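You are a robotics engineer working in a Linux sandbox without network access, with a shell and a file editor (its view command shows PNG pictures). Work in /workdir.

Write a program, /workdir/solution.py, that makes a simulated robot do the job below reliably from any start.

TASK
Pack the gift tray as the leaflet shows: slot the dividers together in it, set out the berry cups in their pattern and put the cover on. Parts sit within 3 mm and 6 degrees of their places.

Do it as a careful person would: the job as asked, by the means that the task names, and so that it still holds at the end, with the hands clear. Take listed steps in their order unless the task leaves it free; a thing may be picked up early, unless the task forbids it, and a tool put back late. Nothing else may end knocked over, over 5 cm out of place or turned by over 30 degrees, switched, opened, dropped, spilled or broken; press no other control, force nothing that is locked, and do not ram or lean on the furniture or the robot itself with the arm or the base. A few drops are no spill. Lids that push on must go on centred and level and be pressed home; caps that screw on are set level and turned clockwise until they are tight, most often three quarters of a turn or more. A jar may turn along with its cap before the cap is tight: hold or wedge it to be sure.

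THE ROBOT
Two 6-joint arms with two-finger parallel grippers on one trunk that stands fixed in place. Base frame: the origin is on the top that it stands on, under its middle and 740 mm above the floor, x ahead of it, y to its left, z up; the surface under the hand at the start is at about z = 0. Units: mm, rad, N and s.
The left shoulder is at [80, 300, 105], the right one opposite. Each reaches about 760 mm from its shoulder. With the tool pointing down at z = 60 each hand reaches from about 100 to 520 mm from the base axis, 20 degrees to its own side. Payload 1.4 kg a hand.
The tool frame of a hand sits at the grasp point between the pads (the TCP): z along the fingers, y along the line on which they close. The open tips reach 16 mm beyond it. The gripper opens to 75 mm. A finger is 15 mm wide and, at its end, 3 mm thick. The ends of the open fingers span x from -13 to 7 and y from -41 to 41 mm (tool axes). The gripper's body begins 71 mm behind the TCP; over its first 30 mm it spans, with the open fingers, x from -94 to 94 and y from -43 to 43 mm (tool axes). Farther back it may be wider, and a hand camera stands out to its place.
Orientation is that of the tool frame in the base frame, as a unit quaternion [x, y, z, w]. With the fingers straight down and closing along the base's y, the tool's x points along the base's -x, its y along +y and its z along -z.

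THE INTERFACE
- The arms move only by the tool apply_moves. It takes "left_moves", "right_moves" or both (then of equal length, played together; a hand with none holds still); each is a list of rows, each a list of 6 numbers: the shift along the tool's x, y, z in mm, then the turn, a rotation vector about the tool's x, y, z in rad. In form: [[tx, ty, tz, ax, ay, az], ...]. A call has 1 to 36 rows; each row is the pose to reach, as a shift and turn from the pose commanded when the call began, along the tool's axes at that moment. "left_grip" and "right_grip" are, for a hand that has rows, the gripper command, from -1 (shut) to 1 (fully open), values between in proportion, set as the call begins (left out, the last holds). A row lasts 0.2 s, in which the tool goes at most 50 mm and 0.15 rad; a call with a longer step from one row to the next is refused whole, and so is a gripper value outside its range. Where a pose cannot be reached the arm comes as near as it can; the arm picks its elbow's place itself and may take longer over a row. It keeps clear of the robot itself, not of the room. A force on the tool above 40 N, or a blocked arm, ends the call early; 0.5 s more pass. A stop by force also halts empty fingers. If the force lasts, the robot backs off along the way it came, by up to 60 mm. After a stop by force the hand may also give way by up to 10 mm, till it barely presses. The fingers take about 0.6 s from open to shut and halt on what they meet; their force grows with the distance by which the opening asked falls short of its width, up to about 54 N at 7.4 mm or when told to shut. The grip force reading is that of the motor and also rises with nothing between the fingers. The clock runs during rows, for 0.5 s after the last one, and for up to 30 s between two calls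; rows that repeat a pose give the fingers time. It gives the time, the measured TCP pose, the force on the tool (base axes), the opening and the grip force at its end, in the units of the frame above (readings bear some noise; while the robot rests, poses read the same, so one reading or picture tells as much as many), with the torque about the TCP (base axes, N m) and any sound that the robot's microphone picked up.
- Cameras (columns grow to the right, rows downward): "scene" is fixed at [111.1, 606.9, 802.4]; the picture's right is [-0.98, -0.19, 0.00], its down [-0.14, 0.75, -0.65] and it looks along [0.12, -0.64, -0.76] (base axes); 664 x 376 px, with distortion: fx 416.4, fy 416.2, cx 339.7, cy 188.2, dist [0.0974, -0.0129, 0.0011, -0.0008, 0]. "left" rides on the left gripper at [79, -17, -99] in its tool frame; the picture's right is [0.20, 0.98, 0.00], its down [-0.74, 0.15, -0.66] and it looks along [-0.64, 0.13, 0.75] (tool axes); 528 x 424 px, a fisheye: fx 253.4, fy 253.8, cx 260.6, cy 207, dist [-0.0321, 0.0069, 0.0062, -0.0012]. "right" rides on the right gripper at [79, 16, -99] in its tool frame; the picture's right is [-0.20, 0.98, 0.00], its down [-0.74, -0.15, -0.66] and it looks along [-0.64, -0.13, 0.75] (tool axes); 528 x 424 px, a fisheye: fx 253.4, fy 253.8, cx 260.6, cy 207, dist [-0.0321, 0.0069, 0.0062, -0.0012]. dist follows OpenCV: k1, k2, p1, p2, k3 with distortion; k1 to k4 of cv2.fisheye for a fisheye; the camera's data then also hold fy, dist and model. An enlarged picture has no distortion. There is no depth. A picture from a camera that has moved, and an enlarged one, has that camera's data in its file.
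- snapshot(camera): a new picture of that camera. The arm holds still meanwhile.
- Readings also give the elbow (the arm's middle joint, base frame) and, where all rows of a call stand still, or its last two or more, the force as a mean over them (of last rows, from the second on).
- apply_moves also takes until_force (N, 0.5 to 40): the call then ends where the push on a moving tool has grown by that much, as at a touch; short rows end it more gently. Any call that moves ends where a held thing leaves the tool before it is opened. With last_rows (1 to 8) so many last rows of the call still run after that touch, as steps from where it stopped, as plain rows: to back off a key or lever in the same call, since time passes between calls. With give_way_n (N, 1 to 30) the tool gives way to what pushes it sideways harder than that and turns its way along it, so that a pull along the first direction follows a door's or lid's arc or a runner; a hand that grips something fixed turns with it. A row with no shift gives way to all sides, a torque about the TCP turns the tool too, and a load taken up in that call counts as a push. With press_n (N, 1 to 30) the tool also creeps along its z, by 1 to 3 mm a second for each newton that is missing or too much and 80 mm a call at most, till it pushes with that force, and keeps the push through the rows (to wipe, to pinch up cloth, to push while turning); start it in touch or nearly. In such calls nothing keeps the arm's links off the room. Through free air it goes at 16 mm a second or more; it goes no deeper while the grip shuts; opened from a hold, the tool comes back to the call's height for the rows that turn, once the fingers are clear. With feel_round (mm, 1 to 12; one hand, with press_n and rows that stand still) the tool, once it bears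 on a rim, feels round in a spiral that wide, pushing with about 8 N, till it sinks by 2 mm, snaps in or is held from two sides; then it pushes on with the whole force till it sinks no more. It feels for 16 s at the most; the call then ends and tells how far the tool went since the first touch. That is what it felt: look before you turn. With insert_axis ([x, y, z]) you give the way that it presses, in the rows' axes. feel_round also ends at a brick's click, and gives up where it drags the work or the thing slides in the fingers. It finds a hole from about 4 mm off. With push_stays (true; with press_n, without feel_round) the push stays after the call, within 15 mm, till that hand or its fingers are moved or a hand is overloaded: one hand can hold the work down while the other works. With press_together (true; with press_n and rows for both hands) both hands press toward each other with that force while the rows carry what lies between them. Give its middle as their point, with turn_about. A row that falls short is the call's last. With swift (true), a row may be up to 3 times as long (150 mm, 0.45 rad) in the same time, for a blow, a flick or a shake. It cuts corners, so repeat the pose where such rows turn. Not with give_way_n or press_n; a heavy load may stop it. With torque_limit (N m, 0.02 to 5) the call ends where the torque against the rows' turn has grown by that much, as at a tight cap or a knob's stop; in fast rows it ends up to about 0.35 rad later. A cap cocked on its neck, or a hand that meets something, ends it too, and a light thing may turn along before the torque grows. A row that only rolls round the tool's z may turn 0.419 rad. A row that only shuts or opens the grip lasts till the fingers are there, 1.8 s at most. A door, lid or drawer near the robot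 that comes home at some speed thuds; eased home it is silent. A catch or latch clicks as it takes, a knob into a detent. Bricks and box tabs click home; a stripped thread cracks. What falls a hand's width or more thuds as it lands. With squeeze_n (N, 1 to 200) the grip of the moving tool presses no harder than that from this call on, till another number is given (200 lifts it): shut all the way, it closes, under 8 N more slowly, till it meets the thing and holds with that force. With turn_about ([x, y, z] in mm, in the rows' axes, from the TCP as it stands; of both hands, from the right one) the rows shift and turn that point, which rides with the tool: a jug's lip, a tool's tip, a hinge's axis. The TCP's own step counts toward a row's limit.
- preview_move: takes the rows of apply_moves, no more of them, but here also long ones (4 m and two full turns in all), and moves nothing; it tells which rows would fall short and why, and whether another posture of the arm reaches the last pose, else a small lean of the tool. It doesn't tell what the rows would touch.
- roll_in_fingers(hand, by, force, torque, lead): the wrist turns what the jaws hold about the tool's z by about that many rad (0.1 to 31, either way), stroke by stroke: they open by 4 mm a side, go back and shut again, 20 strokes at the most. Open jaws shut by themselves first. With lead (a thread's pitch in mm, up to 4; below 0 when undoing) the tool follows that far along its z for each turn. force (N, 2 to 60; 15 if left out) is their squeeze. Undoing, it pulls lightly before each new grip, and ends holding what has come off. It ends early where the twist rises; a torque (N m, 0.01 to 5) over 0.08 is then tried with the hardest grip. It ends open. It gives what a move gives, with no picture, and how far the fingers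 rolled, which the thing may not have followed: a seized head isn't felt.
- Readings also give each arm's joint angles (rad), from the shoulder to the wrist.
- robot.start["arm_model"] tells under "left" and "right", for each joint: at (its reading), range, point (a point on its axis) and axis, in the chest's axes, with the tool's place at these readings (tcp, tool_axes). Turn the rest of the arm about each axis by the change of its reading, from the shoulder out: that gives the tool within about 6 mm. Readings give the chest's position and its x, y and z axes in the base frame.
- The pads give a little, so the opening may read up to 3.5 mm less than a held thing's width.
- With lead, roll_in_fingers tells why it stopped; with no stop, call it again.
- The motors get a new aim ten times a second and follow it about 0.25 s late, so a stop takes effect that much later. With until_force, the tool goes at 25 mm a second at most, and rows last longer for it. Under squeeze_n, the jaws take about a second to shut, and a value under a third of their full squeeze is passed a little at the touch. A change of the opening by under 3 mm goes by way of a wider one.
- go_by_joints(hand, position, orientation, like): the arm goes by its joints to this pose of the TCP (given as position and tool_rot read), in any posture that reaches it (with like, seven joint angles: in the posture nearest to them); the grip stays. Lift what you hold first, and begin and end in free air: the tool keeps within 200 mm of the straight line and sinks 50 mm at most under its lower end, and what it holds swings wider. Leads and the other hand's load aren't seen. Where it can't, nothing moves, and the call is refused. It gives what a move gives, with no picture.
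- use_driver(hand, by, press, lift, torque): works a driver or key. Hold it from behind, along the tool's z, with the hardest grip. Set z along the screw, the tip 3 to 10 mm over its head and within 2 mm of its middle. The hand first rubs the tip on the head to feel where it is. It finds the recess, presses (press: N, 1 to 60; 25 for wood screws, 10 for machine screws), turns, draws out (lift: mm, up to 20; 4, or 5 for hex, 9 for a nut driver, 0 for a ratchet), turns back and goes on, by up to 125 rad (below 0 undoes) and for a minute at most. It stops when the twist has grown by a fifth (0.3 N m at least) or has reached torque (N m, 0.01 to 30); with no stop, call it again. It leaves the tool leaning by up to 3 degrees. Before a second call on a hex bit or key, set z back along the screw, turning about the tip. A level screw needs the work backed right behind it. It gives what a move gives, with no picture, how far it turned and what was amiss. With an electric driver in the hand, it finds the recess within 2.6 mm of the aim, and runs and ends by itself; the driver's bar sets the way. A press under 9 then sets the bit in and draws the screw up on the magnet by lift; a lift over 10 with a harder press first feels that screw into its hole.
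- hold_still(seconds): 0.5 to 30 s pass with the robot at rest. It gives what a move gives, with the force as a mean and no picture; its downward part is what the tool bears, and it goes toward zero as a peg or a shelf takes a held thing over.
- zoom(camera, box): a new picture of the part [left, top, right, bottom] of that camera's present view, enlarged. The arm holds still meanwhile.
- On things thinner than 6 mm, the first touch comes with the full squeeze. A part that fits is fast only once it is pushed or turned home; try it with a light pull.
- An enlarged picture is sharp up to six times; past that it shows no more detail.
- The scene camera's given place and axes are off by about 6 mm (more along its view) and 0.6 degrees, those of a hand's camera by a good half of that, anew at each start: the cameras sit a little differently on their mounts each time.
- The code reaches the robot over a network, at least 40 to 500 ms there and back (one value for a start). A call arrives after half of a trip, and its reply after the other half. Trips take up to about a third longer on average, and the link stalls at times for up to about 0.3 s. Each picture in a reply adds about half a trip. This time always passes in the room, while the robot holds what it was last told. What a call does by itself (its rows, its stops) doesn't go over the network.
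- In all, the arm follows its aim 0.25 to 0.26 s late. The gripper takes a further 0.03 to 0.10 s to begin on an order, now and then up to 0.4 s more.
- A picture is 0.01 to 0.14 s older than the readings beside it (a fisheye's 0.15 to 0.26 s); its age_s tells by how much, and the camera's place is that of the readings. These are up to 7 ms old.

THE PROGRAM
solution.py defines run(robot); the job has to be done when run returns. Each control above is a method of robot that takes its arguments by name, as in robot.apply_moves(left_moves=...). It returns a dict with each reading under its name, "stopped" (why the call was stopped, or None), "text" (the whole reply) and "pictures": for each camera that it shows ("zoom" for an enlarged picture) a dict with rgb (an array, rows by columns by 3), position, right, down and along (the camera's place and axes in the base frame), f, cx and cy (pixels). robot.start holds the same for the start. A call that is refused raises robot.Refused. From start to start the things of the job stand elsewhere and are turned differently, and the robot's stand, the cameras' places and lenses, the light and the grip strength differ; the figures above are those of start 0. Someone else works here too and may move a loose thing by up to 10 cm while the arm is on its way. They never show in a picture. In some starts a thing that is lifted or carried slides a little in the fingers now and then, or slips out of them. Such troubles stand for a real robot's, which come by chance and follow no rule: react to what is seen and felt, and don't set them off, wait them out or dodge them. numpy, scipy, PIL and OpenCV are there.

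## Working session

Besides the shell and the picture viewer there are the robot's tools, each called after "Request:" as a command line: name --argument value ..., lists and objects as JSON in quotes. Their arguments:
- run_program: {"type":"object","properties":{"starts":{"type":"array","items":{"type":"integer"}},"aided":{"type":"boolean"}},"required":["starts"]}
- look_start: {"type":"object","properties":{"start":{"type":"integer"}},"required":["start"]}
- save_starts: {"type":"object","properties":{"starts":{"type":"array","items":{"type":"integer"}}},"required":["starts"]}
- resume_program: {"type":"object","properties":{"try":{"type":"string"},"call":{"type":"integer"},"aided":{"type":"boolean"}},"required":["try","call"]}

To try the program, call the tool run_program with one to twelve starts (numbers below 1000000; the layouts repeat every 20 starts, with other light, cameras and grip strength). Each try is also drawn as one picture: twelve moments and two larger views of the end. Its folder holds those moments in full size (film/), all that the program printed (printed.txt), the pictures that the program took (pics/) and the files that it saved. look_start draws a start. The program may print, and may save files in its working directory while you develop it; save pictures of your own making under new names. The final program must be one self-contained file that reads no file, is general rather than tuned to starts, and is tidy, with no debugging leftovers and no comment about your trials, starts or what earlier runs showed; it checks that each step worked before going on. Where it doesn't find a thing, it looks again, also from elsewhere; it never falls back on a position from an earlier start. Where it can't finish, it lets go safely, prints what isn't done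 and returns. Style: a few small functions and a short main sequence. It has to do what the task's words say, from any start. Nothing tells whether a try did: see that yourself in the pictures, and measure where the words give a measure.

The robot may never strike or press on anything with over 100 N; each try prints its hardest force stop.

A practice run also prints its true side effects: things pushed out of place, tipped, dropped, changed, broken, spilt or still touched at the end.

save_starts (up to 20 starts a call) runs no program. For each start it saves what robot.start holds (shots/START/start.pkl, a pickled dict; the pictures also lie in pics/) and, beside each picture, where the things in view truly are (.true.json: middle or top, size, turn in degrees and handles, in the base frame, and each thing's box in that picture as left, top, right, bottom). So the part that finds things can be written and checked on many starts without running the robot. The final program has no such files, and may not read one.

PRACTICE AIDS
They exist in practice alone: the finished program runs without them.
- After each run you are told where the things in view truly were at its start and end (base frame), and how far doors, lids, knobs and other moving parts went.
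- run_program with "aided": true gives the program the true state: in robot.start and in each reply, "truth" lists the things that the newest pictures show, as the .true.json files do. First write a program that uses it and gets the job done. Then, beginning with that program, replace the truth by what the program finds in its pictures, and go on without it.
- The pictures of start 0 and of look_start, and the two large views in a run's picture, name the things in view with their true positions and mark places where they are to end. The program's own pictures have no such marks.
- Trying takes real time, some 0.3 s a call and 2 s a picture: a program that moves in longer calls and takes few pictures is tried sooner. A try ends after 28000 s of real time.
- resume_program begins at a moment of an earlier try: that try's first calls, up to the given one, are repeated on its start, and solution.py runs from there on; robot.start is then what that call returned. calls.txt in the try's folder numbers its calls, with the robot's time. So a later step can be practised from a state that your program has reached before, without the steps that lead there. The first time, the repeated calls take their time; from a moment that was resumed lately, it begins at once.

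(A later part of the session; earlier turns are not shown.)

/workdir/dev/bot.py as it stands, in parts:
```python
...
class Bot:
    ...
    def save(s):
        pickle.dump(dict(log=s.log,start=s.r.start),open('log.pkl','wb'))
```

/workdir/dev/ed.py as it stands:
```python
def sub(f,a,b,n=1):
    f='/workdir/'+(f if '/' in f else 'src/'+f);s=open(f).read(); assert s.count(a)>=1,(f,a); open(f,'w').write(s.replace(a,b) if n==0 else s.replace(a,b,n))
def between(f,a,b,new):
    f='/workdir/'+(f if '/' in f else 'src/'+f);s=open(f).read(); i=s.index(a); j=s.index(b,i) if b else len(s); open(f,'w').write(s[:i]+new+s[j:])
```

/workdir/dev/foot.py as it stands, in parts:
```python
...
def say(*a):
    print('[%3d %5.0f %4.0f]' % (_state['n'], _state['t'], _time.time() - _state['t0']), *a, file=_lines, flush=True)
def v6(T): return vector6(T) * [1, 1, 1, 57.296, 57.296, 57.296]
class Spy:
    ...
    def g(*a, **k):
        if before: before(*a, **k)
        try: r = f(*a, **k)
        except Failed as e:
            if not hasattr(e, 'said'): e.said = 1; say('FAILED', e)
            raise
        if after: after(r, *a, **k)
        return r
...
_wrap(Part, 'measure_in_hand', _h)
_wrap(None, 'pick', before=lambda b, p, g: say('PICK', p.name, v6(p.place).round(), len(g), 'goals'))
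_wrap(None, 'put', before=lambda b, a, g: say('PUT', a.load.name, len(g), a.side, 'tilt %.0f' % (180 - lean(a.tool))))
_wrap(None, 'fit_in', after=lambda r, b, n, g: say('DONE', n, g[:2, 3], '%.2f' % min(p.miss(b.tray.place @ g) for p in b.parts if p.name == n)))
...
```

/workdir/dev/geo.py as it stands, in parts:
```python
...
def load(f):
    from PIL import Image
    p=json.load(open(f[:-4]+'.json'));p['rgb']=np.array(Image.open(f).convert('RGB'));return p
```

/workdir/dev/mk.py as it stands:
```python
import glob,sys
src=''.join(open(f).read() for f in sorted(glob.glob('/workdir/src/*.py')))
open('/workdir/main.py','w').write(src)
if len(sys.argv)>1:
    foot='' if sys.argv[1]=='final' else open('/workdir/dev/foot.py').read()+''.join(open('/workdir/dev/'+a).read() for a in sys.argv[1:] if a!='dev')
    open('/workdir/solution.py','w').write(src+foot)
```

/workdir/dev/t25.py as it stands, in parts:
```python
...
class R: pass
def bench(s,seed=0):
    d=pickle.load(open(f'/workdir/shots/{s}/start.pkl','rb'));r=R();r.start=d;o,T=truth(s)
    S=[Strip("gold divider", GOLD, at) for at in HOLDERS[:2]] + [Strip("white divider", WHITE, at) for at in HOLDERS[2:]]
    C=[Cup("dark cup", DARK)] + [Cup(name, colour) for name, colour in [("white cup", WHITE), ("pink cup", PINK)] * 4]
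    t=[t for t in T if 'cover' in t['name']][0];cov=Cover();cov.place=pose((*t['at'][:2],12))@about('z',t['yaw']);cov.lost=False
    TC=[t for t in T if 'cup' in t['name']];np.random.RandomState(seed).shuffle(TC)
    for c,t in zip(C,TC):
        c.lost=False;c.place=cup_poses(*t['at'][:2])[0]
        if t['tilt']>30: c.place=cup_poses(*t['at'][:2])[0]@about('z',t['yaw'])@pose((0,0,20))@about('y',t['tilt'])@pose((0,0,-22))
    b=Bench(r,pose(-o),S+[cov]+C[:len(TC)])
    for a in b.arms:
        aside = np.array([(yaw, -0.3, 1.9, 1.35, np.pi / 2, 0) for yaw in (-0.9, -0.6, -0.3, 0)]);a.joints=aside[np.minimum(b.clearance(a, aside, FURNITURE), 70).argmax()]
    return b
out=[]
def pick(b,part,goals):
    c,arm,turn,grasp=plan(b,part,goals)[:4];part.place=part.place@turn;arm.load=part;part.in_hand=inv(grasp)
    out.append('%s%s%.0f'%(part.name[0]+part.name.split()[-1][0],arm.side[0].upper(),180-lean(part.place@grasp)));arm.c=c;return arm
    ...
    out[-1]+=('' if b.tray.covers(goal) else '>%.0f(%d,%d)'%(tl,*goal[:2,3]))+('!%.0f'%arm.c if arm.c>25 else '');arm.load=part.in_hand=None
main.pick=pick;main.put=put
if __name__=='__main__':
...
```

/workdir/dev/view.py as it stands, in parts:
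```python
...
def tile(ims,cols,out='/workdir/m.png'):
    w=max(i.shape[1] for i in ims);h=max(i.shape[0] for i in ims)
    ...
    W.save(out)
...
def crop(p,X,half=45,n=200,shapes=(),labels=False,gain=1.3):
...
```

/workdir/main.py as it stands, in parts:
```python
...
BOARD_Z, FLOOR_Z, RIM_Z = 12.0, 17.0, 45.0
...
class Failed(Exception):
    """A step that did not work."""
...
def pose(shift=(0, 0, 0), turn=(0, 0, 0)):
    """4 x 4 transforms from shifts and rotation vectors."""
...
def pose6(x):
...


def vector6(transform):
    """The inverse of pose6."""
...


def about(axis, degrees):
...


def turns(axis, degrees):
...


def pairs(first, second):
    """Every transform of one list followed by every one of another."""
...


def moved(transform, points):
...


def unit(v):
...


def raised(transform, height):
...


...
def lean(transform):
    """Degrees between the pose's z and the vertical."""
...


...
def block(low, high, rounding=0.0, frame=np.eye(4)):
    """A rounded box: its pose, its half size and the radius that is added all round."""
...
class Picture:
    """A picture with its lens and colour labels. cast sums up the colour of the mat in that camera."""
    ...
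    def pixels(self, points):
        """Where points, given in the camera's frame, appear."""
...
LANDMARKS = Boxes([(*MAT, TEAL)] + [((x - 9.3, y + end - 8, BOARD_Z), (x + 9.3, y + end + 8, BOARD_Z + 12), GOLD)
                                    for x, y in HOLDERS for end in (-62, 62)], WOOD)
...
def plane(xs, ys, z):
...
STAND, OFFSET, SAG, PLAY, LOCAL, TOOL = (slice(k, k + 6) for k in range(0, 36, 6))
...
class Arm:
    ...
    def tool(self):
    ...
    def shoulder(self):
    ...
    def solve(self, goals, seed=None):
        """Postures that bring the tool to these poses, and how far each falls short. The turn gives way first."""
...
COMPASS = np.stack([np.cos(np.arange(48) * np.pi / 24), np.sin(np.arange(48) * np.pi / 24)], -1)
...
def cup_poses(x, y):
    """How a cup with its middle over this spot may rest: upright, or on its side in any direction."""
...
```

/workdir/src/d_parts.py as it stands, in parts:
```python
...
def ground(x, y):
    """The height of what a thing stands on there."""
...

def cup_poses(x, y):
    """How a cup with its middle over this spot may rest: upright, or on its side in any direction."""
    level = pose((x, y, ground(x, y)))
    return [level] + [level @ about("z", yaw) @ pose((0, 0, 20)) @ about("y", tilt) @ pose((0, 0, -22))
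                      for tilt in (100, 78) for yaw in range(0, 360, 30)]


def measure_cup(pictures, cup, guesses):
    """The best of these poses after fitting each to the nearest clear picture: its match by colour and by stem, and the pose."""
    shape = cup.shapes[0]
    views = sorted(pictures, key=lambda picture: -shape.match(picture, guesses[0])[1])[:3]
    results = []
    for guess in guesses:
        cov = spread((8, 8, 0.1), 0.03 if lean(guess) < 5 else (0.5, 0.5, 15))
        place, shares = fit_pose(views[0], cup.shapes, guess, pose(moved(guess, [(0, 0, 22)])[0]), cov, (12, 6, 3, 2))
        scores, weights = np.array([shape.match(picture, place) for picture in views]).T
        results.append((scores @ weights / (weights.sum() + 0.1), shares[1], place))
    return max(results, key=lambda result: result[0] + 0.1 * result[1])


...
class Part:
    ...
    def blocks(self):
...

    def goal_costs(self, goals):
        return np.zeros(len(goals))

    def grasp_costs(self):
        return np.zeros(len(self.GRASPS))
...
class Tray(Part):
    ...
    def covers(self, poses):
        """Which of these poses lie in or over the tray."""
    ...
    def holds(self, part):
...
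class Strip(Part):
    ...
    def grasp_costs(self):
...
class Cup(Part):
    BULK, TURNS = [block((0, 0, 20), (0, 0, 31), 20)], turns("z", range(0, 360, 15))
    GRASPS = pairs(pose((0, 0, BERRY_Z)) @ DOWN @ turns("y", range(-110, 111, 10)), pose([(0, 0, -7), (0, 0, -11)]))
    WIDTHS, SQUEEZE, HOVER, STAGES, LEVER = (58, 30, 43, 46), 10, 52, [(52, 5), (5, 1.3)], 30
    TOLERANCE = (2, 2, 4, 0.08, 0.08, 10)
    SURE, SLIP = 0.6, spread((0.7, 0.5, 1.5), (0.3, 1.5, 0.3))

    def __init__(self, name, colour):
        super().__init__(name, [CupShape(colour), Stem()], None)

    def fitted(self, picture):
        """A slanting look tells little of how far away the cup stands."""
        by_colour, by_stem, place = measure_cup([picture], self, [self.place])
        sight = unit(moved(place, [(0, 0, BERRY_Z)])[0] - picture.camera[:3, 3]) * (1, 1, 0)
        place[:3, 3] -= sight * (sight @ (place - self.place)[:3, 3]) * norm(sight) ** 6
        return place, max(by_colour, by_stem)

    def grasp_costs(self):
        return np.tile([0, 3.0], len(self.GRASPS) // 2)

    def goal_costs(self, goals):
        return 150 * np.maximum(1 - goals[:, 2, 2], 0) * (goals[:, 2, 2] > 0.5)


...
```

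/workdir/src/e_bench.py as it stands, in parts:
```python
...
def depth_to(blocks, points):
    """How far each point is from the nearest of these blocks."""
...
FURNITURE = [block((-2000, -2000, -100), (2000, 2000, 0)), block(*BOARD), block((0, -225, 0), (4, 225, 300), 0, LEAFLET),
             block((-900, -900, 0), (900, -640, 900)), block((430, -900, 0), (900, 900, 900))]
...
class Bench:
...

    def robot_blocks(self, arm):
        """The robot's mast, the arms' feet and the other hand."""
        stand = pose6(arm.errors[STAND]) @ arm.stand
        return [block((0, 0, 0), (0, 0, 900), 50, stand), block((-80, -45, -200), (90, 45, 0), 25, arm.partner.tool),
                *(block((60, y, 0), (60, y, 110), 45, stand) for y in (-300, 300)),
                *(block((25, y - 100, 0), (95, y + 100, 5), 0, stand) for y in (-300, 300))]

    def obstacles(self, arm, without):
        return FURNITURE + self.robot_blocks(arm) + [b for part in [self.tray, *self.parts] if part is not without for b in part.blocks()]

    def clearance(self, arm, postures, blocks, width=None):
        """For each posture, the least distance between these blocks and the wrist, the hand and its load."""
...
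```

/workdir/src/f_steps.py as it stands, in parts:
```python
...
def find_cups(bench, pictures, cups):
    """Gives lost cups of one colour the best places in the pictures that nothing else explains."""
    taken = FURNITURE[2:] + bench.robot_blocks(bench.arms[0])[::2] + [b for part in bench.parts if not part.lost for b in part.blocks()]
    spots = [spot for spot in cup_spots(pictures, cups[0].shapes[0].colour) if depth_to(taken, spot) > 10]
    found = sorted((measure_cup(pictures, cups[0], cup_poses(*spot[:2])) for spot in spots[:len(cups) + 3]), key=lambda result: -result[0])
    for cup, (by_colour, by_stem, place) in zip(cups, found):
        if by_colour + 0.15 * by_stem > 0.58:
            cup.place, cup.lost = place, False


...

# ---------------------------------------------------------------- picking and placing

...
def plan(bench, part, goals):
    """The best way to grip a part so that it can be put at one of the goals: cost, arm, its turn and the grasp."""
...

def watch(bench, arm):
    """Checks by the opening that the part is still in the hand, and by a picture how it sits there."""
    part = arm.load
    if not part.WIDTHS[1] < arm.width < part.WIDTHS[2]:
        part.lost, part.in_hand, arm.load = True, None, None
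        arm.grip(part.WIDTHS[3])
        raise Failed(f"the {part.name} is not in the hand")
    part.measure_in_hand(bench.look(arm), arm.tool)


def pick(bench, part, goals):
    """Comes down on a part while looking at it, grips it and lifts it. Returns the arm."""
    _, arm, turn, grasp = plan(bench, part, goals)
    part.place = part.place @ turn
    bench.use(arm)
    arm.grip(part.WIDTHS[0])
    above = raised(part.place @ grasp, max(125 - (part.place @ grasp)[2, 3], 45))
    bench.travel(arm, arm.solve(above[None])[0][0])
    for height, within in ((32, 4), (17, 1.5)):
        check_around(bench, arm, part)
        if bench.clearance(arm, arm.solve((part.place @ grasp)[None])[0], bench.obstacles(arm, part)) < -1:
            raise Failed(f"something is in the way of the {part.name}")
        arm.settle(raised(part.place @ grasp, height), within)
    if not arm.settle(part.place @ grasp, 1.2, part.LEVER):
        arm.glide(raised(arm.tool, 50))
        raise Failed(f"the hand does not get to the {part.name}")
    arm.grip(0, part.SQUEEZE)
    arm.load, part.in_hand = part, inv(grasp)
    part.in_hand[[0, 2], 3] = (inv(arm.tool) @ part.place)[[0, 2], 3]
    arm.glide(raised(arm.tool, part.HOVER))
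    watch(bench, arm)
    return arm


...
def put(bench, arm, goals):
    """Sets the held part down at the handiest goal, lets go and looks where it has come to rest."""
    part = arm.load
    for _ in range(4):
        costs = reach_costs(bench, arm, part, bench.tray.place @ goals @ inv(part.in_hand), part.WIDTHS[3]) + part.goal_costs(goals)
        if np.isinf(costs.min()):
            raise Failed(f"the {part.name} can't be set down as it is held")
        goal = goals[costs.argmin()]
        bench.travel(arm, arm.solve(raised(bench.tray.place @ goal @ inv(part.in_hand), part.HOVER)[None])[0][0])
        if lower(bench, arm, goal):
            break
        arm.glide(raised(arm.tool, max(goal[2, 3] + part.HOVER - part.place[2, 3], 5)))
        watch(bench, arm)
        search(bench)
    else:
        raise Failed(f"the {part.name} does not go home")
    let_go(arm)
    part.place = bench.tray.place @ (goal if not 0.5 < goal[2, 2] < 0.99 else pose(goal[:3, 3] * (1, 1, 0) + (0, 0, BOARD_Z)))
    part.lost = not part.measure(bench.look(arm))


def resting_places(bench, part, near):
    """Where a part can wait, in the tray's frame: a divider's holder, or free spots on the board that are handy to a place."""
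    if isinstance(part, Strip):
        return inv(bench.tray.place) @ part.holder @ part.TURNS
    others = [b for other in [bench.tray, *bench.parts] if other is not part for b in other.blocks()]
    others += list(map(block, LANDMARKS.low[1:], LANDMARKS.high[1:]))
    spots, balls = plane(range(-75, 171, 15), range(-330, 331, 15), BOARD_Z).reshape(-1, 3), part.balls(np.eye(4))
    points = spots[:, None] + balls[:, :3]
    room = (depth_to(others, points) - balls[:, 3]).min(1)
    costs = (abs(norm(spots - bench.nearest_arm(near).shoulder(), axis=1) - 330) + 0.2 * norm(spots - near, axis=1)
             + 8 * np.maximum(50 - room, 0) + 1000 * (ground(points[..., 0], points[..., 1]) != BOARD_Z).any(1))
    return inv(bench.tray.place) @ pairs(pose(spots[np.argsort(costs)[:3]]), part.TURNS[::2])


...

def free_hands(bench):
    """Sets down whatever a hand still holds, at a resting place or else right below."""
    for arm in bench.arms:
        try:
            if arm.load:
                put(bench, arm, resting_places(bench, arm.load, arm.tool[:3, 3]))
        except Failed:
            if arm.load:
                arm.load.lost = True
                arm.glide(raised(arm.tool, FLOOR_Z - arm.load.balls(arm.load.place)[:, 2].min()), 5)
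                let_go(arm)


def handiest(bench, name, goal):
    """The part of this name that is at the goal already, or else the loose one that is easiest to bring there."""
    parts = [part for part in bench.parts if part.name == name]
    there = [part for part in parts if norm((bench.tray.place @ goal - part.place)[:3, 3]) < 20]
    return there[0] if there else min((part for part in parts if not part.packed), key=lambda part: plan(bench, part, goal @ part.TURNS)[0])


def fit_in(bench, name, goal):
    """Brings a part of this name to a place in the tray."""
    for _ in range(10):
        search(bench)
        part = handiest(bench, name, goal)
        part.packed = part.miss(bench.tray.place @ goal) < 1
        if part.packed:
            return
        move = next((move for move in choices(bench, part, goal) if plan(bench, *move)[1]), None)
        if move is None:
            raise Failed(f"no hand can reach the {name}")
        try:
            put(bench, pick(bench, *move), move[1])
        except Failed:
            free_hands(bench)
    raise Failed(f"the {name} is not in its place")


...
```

```bash
cd /workdir/dev && python - <<'E'
from ed import *
sub('dev/t25.py',"""        if t['tilt']>30: c.place=cup_poses(*t['at'][:2])[0]@about('z',t['yaw'])@""","""        x,y=t['at'][:2];yaw=-90 if y<-385 else 0 if x>215 else 180
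        if t['tilt']>30: c.place=cup_poses(*t['at'][:2])[0]@about('z',yaw)@""")
E
(timeout 550 python t25.py 2 3 4 8 10 11 12 > /tmp/a.txt &  timeout 550 python t25.py 13 14 15 16 17 18 > /tmp/b.txt; wait; cat /tmp/a.txt /tmp/b.txt | sed 's/gd.*wd[LR][0-9]* //')
```

```text
 2 24 dcR20 wcL0 wcL10 wcR10 wcL15>0(90,143) wcL0>0(90,143) wcL0>0(90,143) wcL0>0(90,143) wcL0>0(90,143) wcL0>0(90,143) wcL0>0(90,143) wcL0>0(90,143) wcL0>0(90,143) wcL0>0(90,143) FAIL the white cup is not in its place pcL10 pcR10 pcR10 pcR0 ccL15 21s
 3 18 dcR0 wcR0 wcR0 wcR10 wcR18>10(56,-169) wcR0>0(85,-161) wcR40>50(90,-165)!26 wcR0 pcR10 pcR0 pcR10 pcR10 ccR30>30(60,-240) ccR15 19s
 4 16 dcR20 wcL0 wcL0 wcR20 wcR40>40(-45,-165)!30 wcL0 pcL10 pcL0 pcL20 pcR28>40(-60,-165) pcL0 ccL15 20s
 8 36 dcL10 wcL10 wcR20 pcR10>10(30,-180) pcR0>0(105,-285) pcR0>0(105,-285) pcR0>0(105,-285) pcR0>0(105,-285) pcR0>0(105,-285) pcR0>0(105,-285) pcR0>0(105,-285) pcR0>0(105,-285) pcR0>0(105,-285) FAIL the white cup is not in its place wcR18>10(-85,-183) wcL30>50(150,150)!67 wcL0 pcL0 pcL0 pcR10 wcR40>50(120,-300)!26 wcR0>0(120,-315) wcR0>0(120,-315) wcR0>0(120,-315) wcR0>0(120,-315) wcR0>0(120,-315) wcR0>0(120,-315) wcR0>0(120,-315) wcR0>0(120,-315) wcR0>0(120,-315) FAIL the pink cup is not in its place ccL15 95s
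10 16 dcR0 wcR10 wcR10 wcR0 wcR0 pcR10 pcR0 pcR0 pcR0>0(85,-198) pcR30>50(75,-165)!34 pcR0 ccL15 17s
11 24 dcL10 wcL0 wcL0 wcR20 pcR0>0(15,-270) pcR0>0(15,-270) pcR0>0(15,-270) pcR0>0(15,-270) pcR0>0(15,-270) pcR0>0(15,-270) pcR0>0(15,-270) pcR0>0(15,-270) pcR0>0(15,-270) pcR0>0(15,-270) FAIL the white cup is not in its place pcL10 pcL20 pcR20 pcR20 ccL15 63s
12 17 dcL0 wcR20 wcR20 wcR0 wcR18>10(-55,-183) wcR0>0(-26,-175) wcR50>40(-45,-165) wcR10 pcL0 pcL0 pcR10 pcR0 ccL15 18s
13 16 dcR10 wcL0 wcL0 wcR10 wcR18>10(-85,-183) wcL30>50(-45,-165)!28 wcR10 pcL20 pcR10 pcR10 pcR10 ccL15 16s
14 15 dcL0 wcL0 wcL10 wcL10 wcR20 pcL10 pcL0 pcR20 pcR38>30(-60,-165) pcL0 ccL15 19s
15 23 dcL10 wcL10 wcL10 wcL10 pcR0>0(-75,-195) pcR0>0(-75,-195) pcR0>0(-75,-195) pcR0>0(-75,-195) pcR0>0(-75,-195) pcR0>0(-75,-195) pcR0>0(-75,-195) pcR0>0(-75,-195) pcR0>0(-75,-195) pcR0>0(-75,-195) FAIL the white cup is not in its place pcL10 pcL0 pcR20 ccL15 75s
16 15 dcL0 wcL0 wcL10 wcR10 wcR30>50(-75,-165)!31 wcR10 pcL20 pcR10 pcR10 pcR10 ccL15 17s
17 15 dcL0 wcL0 wcL20 wcR20 wcR20 pcL10 pcL10 pcL20 pcR48>40(-75,-180) pcL0 ccL15 18s
18 15 dcR20 wcL10 wcL10 wcL20 wcR20 pcL20 pcR40>50(-75,-165)!26 pcL0 pcR40>50(-45,-165)!26 pcL10 ccL15 16s
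```

```bash
cd /workdir && ls shots/11/pics shots/15/pics; python - <<'E'
from PIL import Image
ims=[]
for s,box in ((11,None),(15,None),(6,None),(2,None)):
    im=Image.open(f'/workdir/shots/{s}/pics/000_scene.png').convert('RGB');ims.append(im)
W=Image.new('RGB',(1328,752))
for k,i in enumerate(ims): W.paste(i,((k%2)*664,(k//2)*376))
W.save('m.png')
E
```

```text
shots/11/pics:
000_left.json
000_left.png
000_left.true.json
000_right.json
000_right.png
000_right.true.json
000_scene.json
000_scene.png
000_scene.true.json

shots/15/pics:
000_left.json
000_left.png
000_left.true.json
000_right.json
000_right.png
000_right.true.json
000_scene.json
000_scene.png
000_scene.true.json
```

View /workdir/m.png

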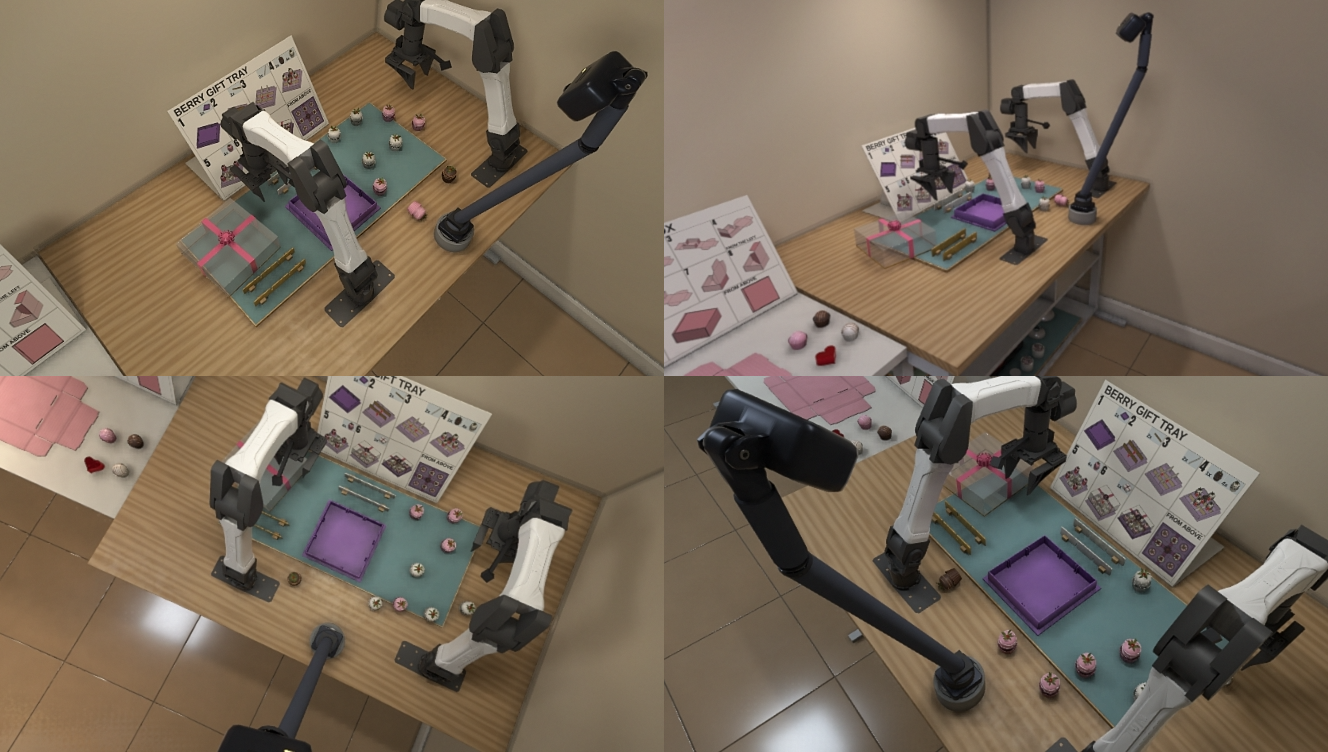

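```bash
cd /workdir/dev && cat > t27.py <<'E'
from view import *
ims=[]
for s in (11,15,2,14,19,18):
    d=pickle.load(open(f'/workdir/shots/{s}/start.pkl','rb'));p=Picture(d['pictures']['scene'],np.array([0,0,100.]))
    sh=[]
    z=4 ;c=p.pixels(moved(inv(p.camera),[(0,0,130)]))[0];r=230/norm(p.camera[:3,3]-(0,0,130))*p.focal[0];z=420/(2*r)
    im=crop(p,(0,0,130),230,420)[0]
    for h,rad in ((0,50),(35,50),(80,25),(150,25),(250,25),(350,25)):
        uv=p.pixels(moved(inv(p.camera),np.c_[COMPASS*rad,np.full(48,h)]))
        for u in uv: cv2.circle(im,tuple(np.round((u-c+r)*z).astype(int)),0,(255,255,0),-1)
    ims.append(im)
tile(ims,3)
E
python t27.py
```

```text
(no output)
```

View /workdir/m.png

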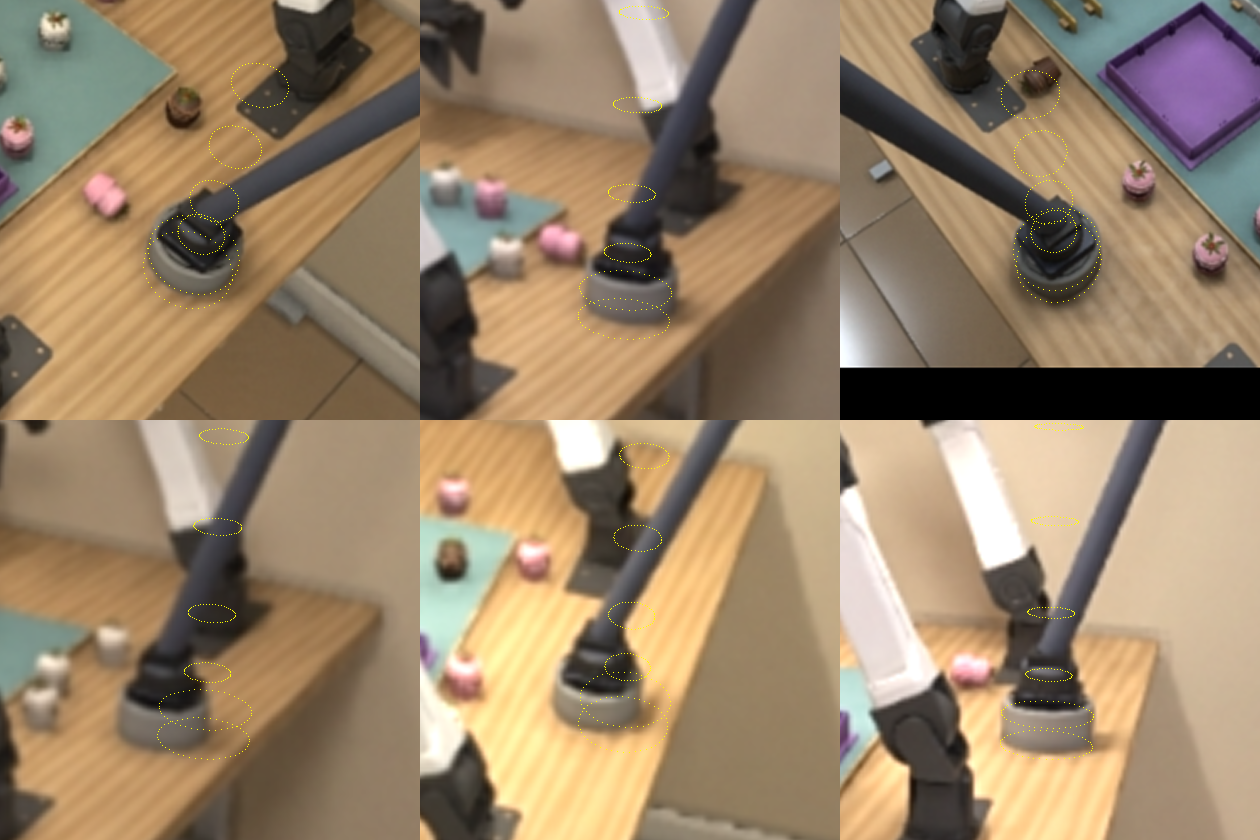

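```bash
cd /workdir/dev && python - <<'E'
from ed import *
between('e_bench.py','    def robot_blocks','    def obstacles','''    def robot_blocks(self, arm):
        """The robot's mast and its arms' feet."""
        stand = pose6(arm.errors[STAND]) @ arm.stand
        return [block((-15, -15, 0), (15, 15, 45), 35, stand), block((0, 0, 0), (0, 0, 900), 30, stand @ pose((0, 0, 85)) @ about("y", -20)),
                *(block((60, y, 0), (60, y, 110), 45, stand) for y in (-300, 300)),
                *(block((25, y - 100, 0), (95, y + 100, 5), 0, stand) for y in (-300, 300))]

''')
sub('e_bench.py','''        return FURNITURE + self.robot_blocks(arm) + [b for part in [self.tray, *self.parts] if part is not without for b in part.blocks()]''',
'''        return [*FURNITURE, *self.robot_blocks(arm), block((-80, -45, -200), (90, 45, 0), 25, arm.partner.tool),
                *(b for part in [self.tray, *self.parts] if part is not without for b in part.blocks())]''')
sub('f_steps.py','bench.robot_blocks(bench.arms[0])[::2]','bench.robot_blocks(bench.arms[0])')
sub('d_parts.py','''    def goal_costs(self, goals):
        return np.zeros(len(goals))

''','')
sub('d_parts.py','''    def goal_costs(self, goals):
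        return 150 * np.maximum(1 - goals[:, 2, 2], 0) * (goals[:, 2, 2] > 0.5)
''','')
sub('d_parts.py','''len(self.GRASPS) // 2)

''','''len(self.GRASPS) // 2)
''')
sub('d_parts.py','range(-110, 111, 10)','range(-130, 131, 10)')
sub('d_parts.py','''        return np.tile([0, 3.0], len(self.GRASPS) // 2)''','''        return np.tile([0, 3.0], len(self.GRASPS) // 2) + 15 * np.maximum(self.GRASPS[:, 2, 2], 0)''')
sub('d_parts.py','''def cup_poses(x, y):''','''def on_side(tilt):
    return pose((0, 0, 20)) @ about("y", tilt) @ pose((0, 0, -22))


def cup_poses(x, y):''')
between('d_parts.py','    return [level] + [level','\n\ndef measure_cup','''    return [level] + [level @ about("z", yaw) @ on_side(tilt) for tilt in (100, 78) for yaw in range(0, 360, 30)]
''')
between('f_steps.py','# ---------------------------------------------------------------- picking and placing','def watch','''# ---------------------------------------------------------------- planning

class Goals:
    """Poses, in the tray's frame, where a part may be set down, and what speaks against each."""

    def __init__(self, poses, costs=0.0, most=1000):
        costs = costs + np.zeros(len(poses))
        best = np.argsort(costs, kind="stable")[:min(most, np.isfinite(costs).sum())]
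        self.poses, self.costs = poses[best], costs[best]


def from_above(bench, tools):
    """Which tool poses point down enough. Over the tray the hand stays nearly upright, so that its camera sees the work."""
    return tools[..., 2, 2] < np.where(bench.tray.covers(tools), -0.92, -0.55)


def reach_costs(bench, arm, part, tools, width):
    """What speaks against each tool pose, coming from above; infinite where it is out of reach or would touch."""
    costs, down = np.full(len(tools), np.inf), np.flatnonzero(from_above(bench, tools))
    if len(down):
        low, short = arm.solve(tools[down])
        down, low = down[short < 0.5], low[short < 0.5]
    if len(down):
        high, short = arm.solve(raised(tools[down], part.HOVER), low)
        postures = np.array([low, high])
        room = bench.clearance(arm, postures.reshape(-1, 6), bench.obstacles(arm, part), width).reshape(2, -1).min(0)
        spare = np.minimum(postures - arm.limits[0], arm.limits[1] - postures).min((0, 2))
        costs[down] = np.where((room > 0.5) & (short < 0.5), 30 / np.clip(room, 0.5, 20) + 25 * (1 + tools[down, 2, 2]) + 0.3 / (spare + 0.05), np.inf)
    return costs


def move_costs(bench, arm, part, starts, goals):
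    """For each start pose and grasp: what speaks against gripping the part so and bringing it to the best of the goals."""
    picks, puts = starts[:, None] @ part.GRASPS, bench.tray.place @ goals.poses[:, None] @ part.GRASPS
    costs, usable = np.full(picks.shape[:2], np.inf), from_above(bench, puts).any(0)
    costs[:, usable] = reach_costs(bench, arm, part, picks[:, usable].reshape(-1, 4, 4), part.WIDTHS[0]).reshape(len(starts), -1)
    for k in np.flatnonzero(np.isfinite(costs.min(0))):
        costs[:, k] += (reach_costs(bench, arm, part, puts[:, k], part.WIDTHS[3]) + goals.costs).min()
    slant = np.maximum(0.5 - picks[..., 2, :3] @ unit(arm.lens[:3, 3]), 0)
    return costs + part.grasp_costs() + 20 * slant


class Move:
    """The best way to bring a part to one of some goals: the arm, the part's turn and the grasp."""

    def __init__(self, bench, part, goals):
        costs = np.array([move_costs(bench, arm, part, part.place @ part.TURNS, goals) for arm in bench.arms])
        arm, turn, grasp = np.unravel_index(costs.argmin(), costs.shape)
        self.part, self.goals, self.cost = part, goals, costs.min()
        self.arm, self.turn, self.grasp = bench.arms[arm], part.TURNS[turn], part.GRASPS[grasp]


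def onward_costs(bench, part, poses, goals):
    """What speaks against a further move from each of these poses, given in groups that look alike, to the goals."""
    costs = [move_costs(bench, arm, part, bench.tray.place @ poses.reshape(-1, 4, 4), goals) for arm in bench.arms]
    return 15 + np.reshape(costs, (2, len(poses), -1)).min((0, 2))


def resting_places(bench, part, near):
    """Where a part can wait: a divider's holder, or free and level spots near a place."""
    if isinstance(part, Strip):
        return Goals(inv(bench.tray.place) @ part.holder[None])
    others = bench.obstacles(bench.arms[0], part)[2:] + list(map(block, LANDMARKS.low[1:], LANDMARKS.high[1:]))
    spots, balls = plane(range(-165, 300, 45), range(-540, 541, 45), 0).reshape(-1, 3), part.balls(np.eye(4))
    spots[:, 2] = ground(spots[:, 0], spots[:, 1])
    points = spots[:, None] + balls[:, :3]
    room = (depth_to(others, points) - balls[:, 3]).min(1)
    level = np.all([ground(points[..., 0] + x, points[..., 1] + y) == spots[:, 2:] for x, y in COMPASS[6::12] * (balls[0, 3] * 2 + 5)], (0, 2))
    reach = np.min([abs(norm(spots - arm.shoulder(), axis=1) - 300) for arm in bench.arms], 0)
    costs = 300 / np.clip(room, 1, 60) + (reach + norm(spots - near, axis=1)) / 50
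    return Goals(inv(bench.tray.place) @ pose(spots), np.where(level & (room > 12), costs, np.inf), 14)


def varied(goals, changes, costs=0.0):
    """Each goal with each of these changes."""
    return Goals(pairs(goals.poses, changes), (goals.costs[:, None] + costs + np.zeros(len(changes))).ravel())


def choices(bench, part, goal):
    """Moves that get a part toward its goal, simplest first."""
    yield Move(bench, part, goal)
    if not isinstance(part, Strip):
        spots, yaws = resting_places(bench, part, (part.place + bench.tray.place)[:3, 3] / 2), part.TURNS[::len(part.TURNS) // 12 or 1]
        onward = onward_costs(bench, part, spots.poses[:, None] @ yaws, goal)
        if lean(part.place) < 45:
            yield Move(bench, part, varied(Goals(spots.poses, spots.costs + onward), yaws))
        else:
            yield from righting(bench, part, varied(Goals(spots.poses, spots.costs + np.minimum(onward, 60)), yaws))
    loose = [other for other in bench.parts if other is not part and not other.packed and not isinstance(other, Strip)]
    for other in sorted(loose, key=lambda other: depth_to(other.blocks(), part.place[:3, 3]))[:2]:
        yield set_aside(bench, other, other.place[:3, 3] + 200 * unit((other.place - part.place)[:3, 3]))


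def righting(bench, cup, spots):
    """Moves for a cup on its side: stand it up, if need be leaning a little, as it rights itself; or lay it where that is easier."""
    tilts = np.array([0, -10, 10, -20, 20])
    upright = varied(spots, [raised(about("y", tilt), 16 * abs(np.sin(np.radians(tilt)))) for tilt in tilts], tilts ** 2 / 40)
    yield Move(bench, cup, upright)
    lying = spots.poses[:, None] @ on_side(100) @ turns("z", (0, 180))
    yield Move(bench, cup, varied(Goals(lying[:, 0], onward_costs(bench, cup, lying, upright), 15), turns("z", (0, 180))))


def set_aside(bench, part, near):
    """A move that only gets a part out of the way."""
    spots = varied(resting_places(bench, part, near), part.TURNS[::len(part.TURNS) // 12 or 1], 150)
    return Move(bench, part, spots if lean(part.place) < 45 else varied(spots, on_side(100) @ turns("z", (0, 180))))


def next_move(bench, part, goal):
    """The move to make next; stray cups in the tray come first."""
    for other in bench.parts:
        if isinstance(other, Cup) and other is not part and not other.packed and bench.tray.holds(other):
            return set_aside(bench, other, other.place[:3, 3])
    moves = []
    for move in choices(bench, part, Goals(goal @ part.TURNS)):
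        moves.append(move)
        if min(move.cost for move in moves) < 45 * len(moves):
            break
    return min(moves, key=lambda move: move.cost)


# ---------------------------------------------------------------- picking and placing

''')
sub('f_steps.py','''def pick(bench, part, goals):
    """Comes down on a part while looking at it, grips it and lifts it. Returns the arm."""
    _, arm, turn, grasp = plan(bench, part, goals)
    part.place = part.place @ turn
''','''def pick(bench, move):
    """Comes down on a part while looking at it, grips it and lifts it."""
    arm, part, grasp = move.arm, move.part, move.grasp
    part.place = part.place @ move.turn
''')
sub('f_steps.py','''    watch(bench, arm)
    return arm
''','''    watch(bench, arm)
''')
sub('f_steps.py','''bench.tray.place @ goals @ inv(part.in_hand), part.WIDTHS[3]) + part.goal_costs(goals)
        if np.isinf(costs.min()):''','''bench.tray.place @ goals.poses @ inv(part.in_hand), part.WIDTHS[3]) + goals.costs
        if np.isinf(costs).all():''')
sub('f_steps.py','goal = goals[costs.argmin()]','goal = goals.poses[costs.argmin()]')
sub('f_steps.py','''    part.place = bench.tray.place @ (goal if not 0.5 < goal[2, 2] < 0.99 else pose(goal[:3, 3] * (1, 1, 0) + (0, 0, BOARD_Z)))
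''','''    part.place = bench.tray.place @ goal
    if 5 < lean(goal) < 45:
        part.place = cup_poses(*part.place[:2, 3])[0]
''')
i=open('/workdir/src/f_steps.py').read()
a=i.rindex('def resting_places');b=i.index('def free_hands')
open('/workdir/src/f_steps.py','w').write(i[:a]+i[b:])
sub('f_steps.py','put(bench, arm, resting_places(bench, arm.load, arm.tool[:3, 3]))','put(bench, arm, set_aside(bench, arm.load, arm.tool[:3, 3]).goals)')
sub('f_steps.py','key=lambda part: plan(bench, part, goal @ part.TURNS)[0])','key=lambda part: Move(bench, part, Goals(goal @ part.TURNS)).cost)')
between('f_steps.py','        move = next((move for','        except Failed:\n            free_hands','''        move = next_move(bench, part, goal)
        if np.isinf(move.cost):
            raise Failed(f"no hand can reach the {move.part.name}")
        try:
            pick(bench, move)
            put(bench, move.arm, move.goals)
''')
between('dev/t25.py','def pick(','main.pick','''def pick(b,m):
    arm,part,grasp=m.arm,m.part,m.grasp;part.place=part.place@m.turn;arm.load=part;part.in_hand=inv(grasp)
    out.append('%s%s%.0f'%(part.name[0]+part.name.split()[-1][0],arm.side[0].upper(),(180-lean(part.place@grasp))*np.sign((part.place@grasp)[2,0]+1e-3)));arm.c=m.cost
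def put(b,arm,goals):
    part=arm.load;costs = reach_costs(b, arm, part, b.tray.place @ goals.poses @ inv(part.in_hand), part.WIDTHS[3]) + goals.costs
    goal=goals.poses[costs.argmin()];tl=180-lean(goal@inv(part.in_hand));arm.c-=goals.costs[costs.argmin()]
    part.place = b.tray.place @ goal
    if 5 < lean(goal) < 45: part.place = cup_poses(*part.place[:2, 3])[0]
    out[-1]+=('' if b.tray.covers(goal) else '>%.0f(%d,%d,lean %.0f)'%(tl,*goal[:2,3],lean(goal)))+('!%.0f'%arm.c if arm.c>25 else '');arm.load=part.in_hand=None
''')
sub('dev/foot.py',"before=lambda b, p, g: say('PICK', p.name, v6(p.place).round(), len(g), 'goals')","before=lambda b, m: say('PICK', m.part.name, v6(m.part.place).round(), len(m.goals.poses), 'goals cost %.0f' % m.cost, m.arm.side, 'tilt %.0f' % (180 - lean(m.part.place @ m.turn @ m.grasp)))")
sub('dev/foot.py',"a.load.name, len(g), a.side","a.load.name, len(g.poses), a.side")
E
python mk.py dev
export OMP_NUM_THREADS=1; (timeout 550 python t25.py 2 3 4 8 10 11 12 > /tmp/a.txt 2>&1 &  timeout 550 python t25.py 13 14 15 16 17 18 7 > /tmp/b.txt 2>&1; wait; cat /tmp/a.txt /tmp/b.txt | sed 's/gd.*wd[LR][-0-9]* //')
```

```text
 2 16 dcR-20 wcL0 wcL-10 wcR-10 wcL2>0(-143,45,lean 100) wcL40>50(-165,-45,lean 10) wcL0 pcL10 pcR10 pcR-10 pcR0 ccL-15 19s
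 3 17 dcR0 wcR0 wcR0 wcR-10 wcR-18>10(115,-161,lean 100) wcR40>50(60,-180,lean 10) wcR0 pcR-10 pcR0 pcR-10 pcR-10 ccL-15>15(105,225,lean 0) ccR-15 17s
 4 16 dcR20 wcL0 wcL0 wcR-20 wcR-40>50(60,-180,lean 10)!30 wcL-10 pcL0 pcL0 pcL-20 pcR28>40(-75,-225,lean 10) pcL0 ccL-15 13s
 8 27 dcL-10 wcL0 wcR-20 wcR-18>10(-93,-235,lean 100) wcL40>50(-30,-180,lean 10) wcL0 wcR-30>50(15,-225,lean 20) wcR-10 pcL-10 pcR-20 pcR-10 ccL-15>15(60,495,lean 0) ccL-15>15(-30,495,lean 0) ccL-15>15(-75,495,lean 0) ccL-15>15(-120,495,lean 0) ccL-15>15(-165,495,lean 0) ccL-15>15(-165,495,lean 0) ccL-15>15(-165,495,lean 0) ccL-15>15(-165,495,lean 0) ccL-15>15(-165,495,lean 0) ccL-15>15(-165,495,lean 0) FAIL the pink cup is not in its place ccL-15 65s
10 16 dcR0 wcR-10 wcR-10 wcR0 wcR0 pcR-10 pcR0 pcR0 pcR10>10(70,-296,lean 100) pcR40>50(60,-180,lean 10) pcR0 ccL-15 14s
11 16 dcL-10 wcL0 wcL0 wcR-20 wcR10>10(-85,-251,lean 100) wcR40>50(-75,-180,lean 10) wcL0 pcL-20 pcL-20 pcR-20 pcR-20 ccL-15 15s
12 16 dcL0 wcR-20 wcR-20 wcR0 wcR-18>10(-29,-203,lean 100) wcR40>50(-30,-180,lean 10) wcR-10 pcL0 pcL0 pcR-10 pcR0 ccL-15 15s
13 15 dcR-10 wcL0 wcL0 wcR-10 wcL-40>50(-75,-180,lean 10)!28 wcR-10 pcL-20 pcR10 pcR-10 pcR-10 ccL-15 13s
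14 15 dcL0 wcL0 wcL-10 wcL10 wcR-20 pcL-10 pcL0 pcR-20 pcR38>40(15,-180,lean 0) pcL0 ccL-15 15s
15 14 dcL10 wcL-10 wcL10 wcL10 wcL-38>50(-75,-270,lean 10)!27 wcL-10 pcL0 pcL0 pcR-20 ccL-15 10s
16 15 dcL0 wcL0 wcL-10 wcR-10 wcR-30>50(15,-315,lean 20) wcR-10 pcL-20 pcR10 pcR-10 pcR-10 ccL-15 11s
17 15 dcL0 wcL0 wcL-20 wcR-20 wcR-20 pcL-10 pcL10 pcL-20 pcR28>50(-75,-225,lean 20) pcL0 ccL-15 11s
18 15 dcR20 wcL-10 wcL-10 wcL-20 wcR-20 pcL20 pcR40>50(-75,-180,lean 10) pcL0 pcR30>50(15,-225,lean 20) pcL-10 ccL-15 10s
 7 15 dcL10 wcL0 wcL0 wcL-10 wcL10 pcL-20 pcR0>0(-75,-225,lean 0) pcL0 pcR-20 pcR10 ccL-15 13s
```

```bash
cd /workdir/dev && cat > t28.py <<'E'
from t25 import *
b=bench(8);c=[p for p in b.parts if isinstance(p,Cup) and p.place[0,3]>230][0];print(vector6(c.place))
arm=b.arms[1];T=pairs(c.place@c.TURNS,c.GRASPS);idx=np.flatnonzero(from_above(b,T));q,short=arm.solve(T[idx]);qh,sh=arm.solve(raised(T[idx],52),q)
ob=b.obstacles(arm,c);R=np.array([np.minimum(b.clearance(arm,q,[o],58),b.clearance(arm,qh,[o],58)) for o in ob])
for k in np.argsort(-R.min(0)+100*(short>0.5))[:14]: print('turn',idx[k]//len(c.GRASPS)*15,'tilt',idx[k]%len(c.GRASPS)//2*10-130,idx[k]%2,'short %.1f %.1f'%(short[k],sh[k]),'room %.1f'%R[:,k].min(),R[:,k].argmin(),q[k])
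E
python t28.py
```

```text
[ 251.33 -261.     23.82    0.      1.75    0.  ]
turn 15 tilt -110 1 short 0.0 0.0 room 4.5 0 [0.25 0.88 0.97 1.06 1.38 0.34]
turn 15 tilt -120 1 short 0.0 0.0 room 4.0 0 [0.27 0.68 1.33 0.72 1.45 0.39]
turn 15 tilt -130 1 short 0.0 0.0 room 3.6 0 [0.3  0.54 1.61 0.43 1.53 0.42]
turn 15 tilt -110 0 short 0.0 0.0 room 0.7 0 [0.25 0.88 0.97 1.05 1.38 0.34]
turn 15 tilt -120 0 short 0.0 0.0 room 0.3 0 [0.27 0.69 1.33 0.72 1.45 0.39]
turn 15 tilt -130 0 short 0.0 0.0 room 0.3 0 [0.3  0.55 1.6  0.42 1.53 0.42]
turn 30 tilt -100 1 short 0.0 1.3 room -1.9 0 [0.15 1.07 0.69 1.27 1.07 0.27]
turn 30 tilt -110 1 short 0.0 0.0 room -2.3 0 [0.16 0.8  1.18 0.86 1.12 0.37]
turn 30 tilt -120 1 short 0.0 0.0 room -2.8 0 [0.18 0.63 1.49 0.54 1.2  0.46]
turn 30 tilt -130 1 short 0.0 0.0 room -3.1 0 [0.21 0.5  1.75 0.24 1.3  0.53]
turn 30 tilt -100 0 short 0.0 1.0 room -5.4 0 [0.16 1.07 0.71 1.25 1.07 0.28]
turn 30 tilt -110 0 short 0.0 0.0 room -5.7 0 [0.17 0.81 1.18 0.85 1.13 0.38]
turn 30 tilt -120 0 short 0.0 0.0 room -6.1 0 [0.18 0.64 1.49 0.53 1.2  0.46]
turn 30 tilt -130 0 short 0.0 0.0 room -6.2 0 [0.21 0.51 1.74 0.24 1.3  0.54]
```

```bash
cd /workdir/dev && python - <<'E'
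from ed import *
sub('f_steps.py','onward_costs(bench, cup, lying, upright), 15)','onward_costs(bench, cup, lying, upright))')
between('f_steps.py','    loose = [other for other in bench.parts if other is not part and not other.packed','\n\ndef righting','''    for other in bench.parts:
        if other is not part and not other.packed and not isinstance(other, Strip) and depth_to(other.blocks(), part.place[:3, 3]) < 100:
            yield set_aside(bench, other, other.place[:3, 3] + 200 * unit((other.place - part.place)[:3, 3]))
''')
E
python mk.py dev
export OMP_NUM_THREADS=1; (timeout 550 python t25.py 8 3 > /tmp/a.txt 2>&1 &  timeout 550 python t25.py 2 12 11 10 > /tmp/b.txt 2>&1; wait; cat /tmp/a.txt /tmp/b.txt | sed 's/gd.*wd[LR][-0-9]* //')
```

```text
 8 17 dcL-10 wcL0 wcR-20 wcR-18>10(-93,-235,lean 100) wcL40>50(-30,-180,lean 10) wcL0 wcR-30>50(15,-225,lean 20) wcR-10 pcL-10 pcR-20 pcR-10 FAIL no hand can reach the pink cup ccL-15 21s
 3 17 dcR0 wcR0 wcR0 wcR-10 wcR-18>10(115,-161,lean 100) wcR40>50(60,-180,lean 10) wcR0 pcR-10 pcR0 pcR-10 pcR-10 ccL-15>15(105,225,lean 0) ccR-15 16s
 2 16 dcR-20 wcL0 wcL-10 wcR-10 wcL2>0(-143,45,lean 100) wcL40>50(-165,-45,lean 10) wcL0 pcL10 pcR10 pcR-10 pcR0 ccL-15 19s
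12 16 dcL0 wcR-20 wcR-20 wcR0 wcR-18>10(-29,-203,lean 100) wcR40>50(-30,-180,lean 10) wcR-10 pcL0 pcL0 pcR-10 pcR0 ccL-15 17s
11 16 dcL-10 wcL0 wcL0 wcR-20 wcR10>10(-85,-251,lean 100) wcR40>50(-75,-180,lean 10) wcL0 pcL-20 pcL-20 pcR-20 pcR-20 ccL-15 17s
10 16 dcR0 wcR-10 wcR-10 wcR0 wcR0 pcR-10 pcR0 pcR0 pcR10>10(70,-296,lean 100) pcR40>50(60,-180,lean 10) pcR0 ccL-15 16s
```

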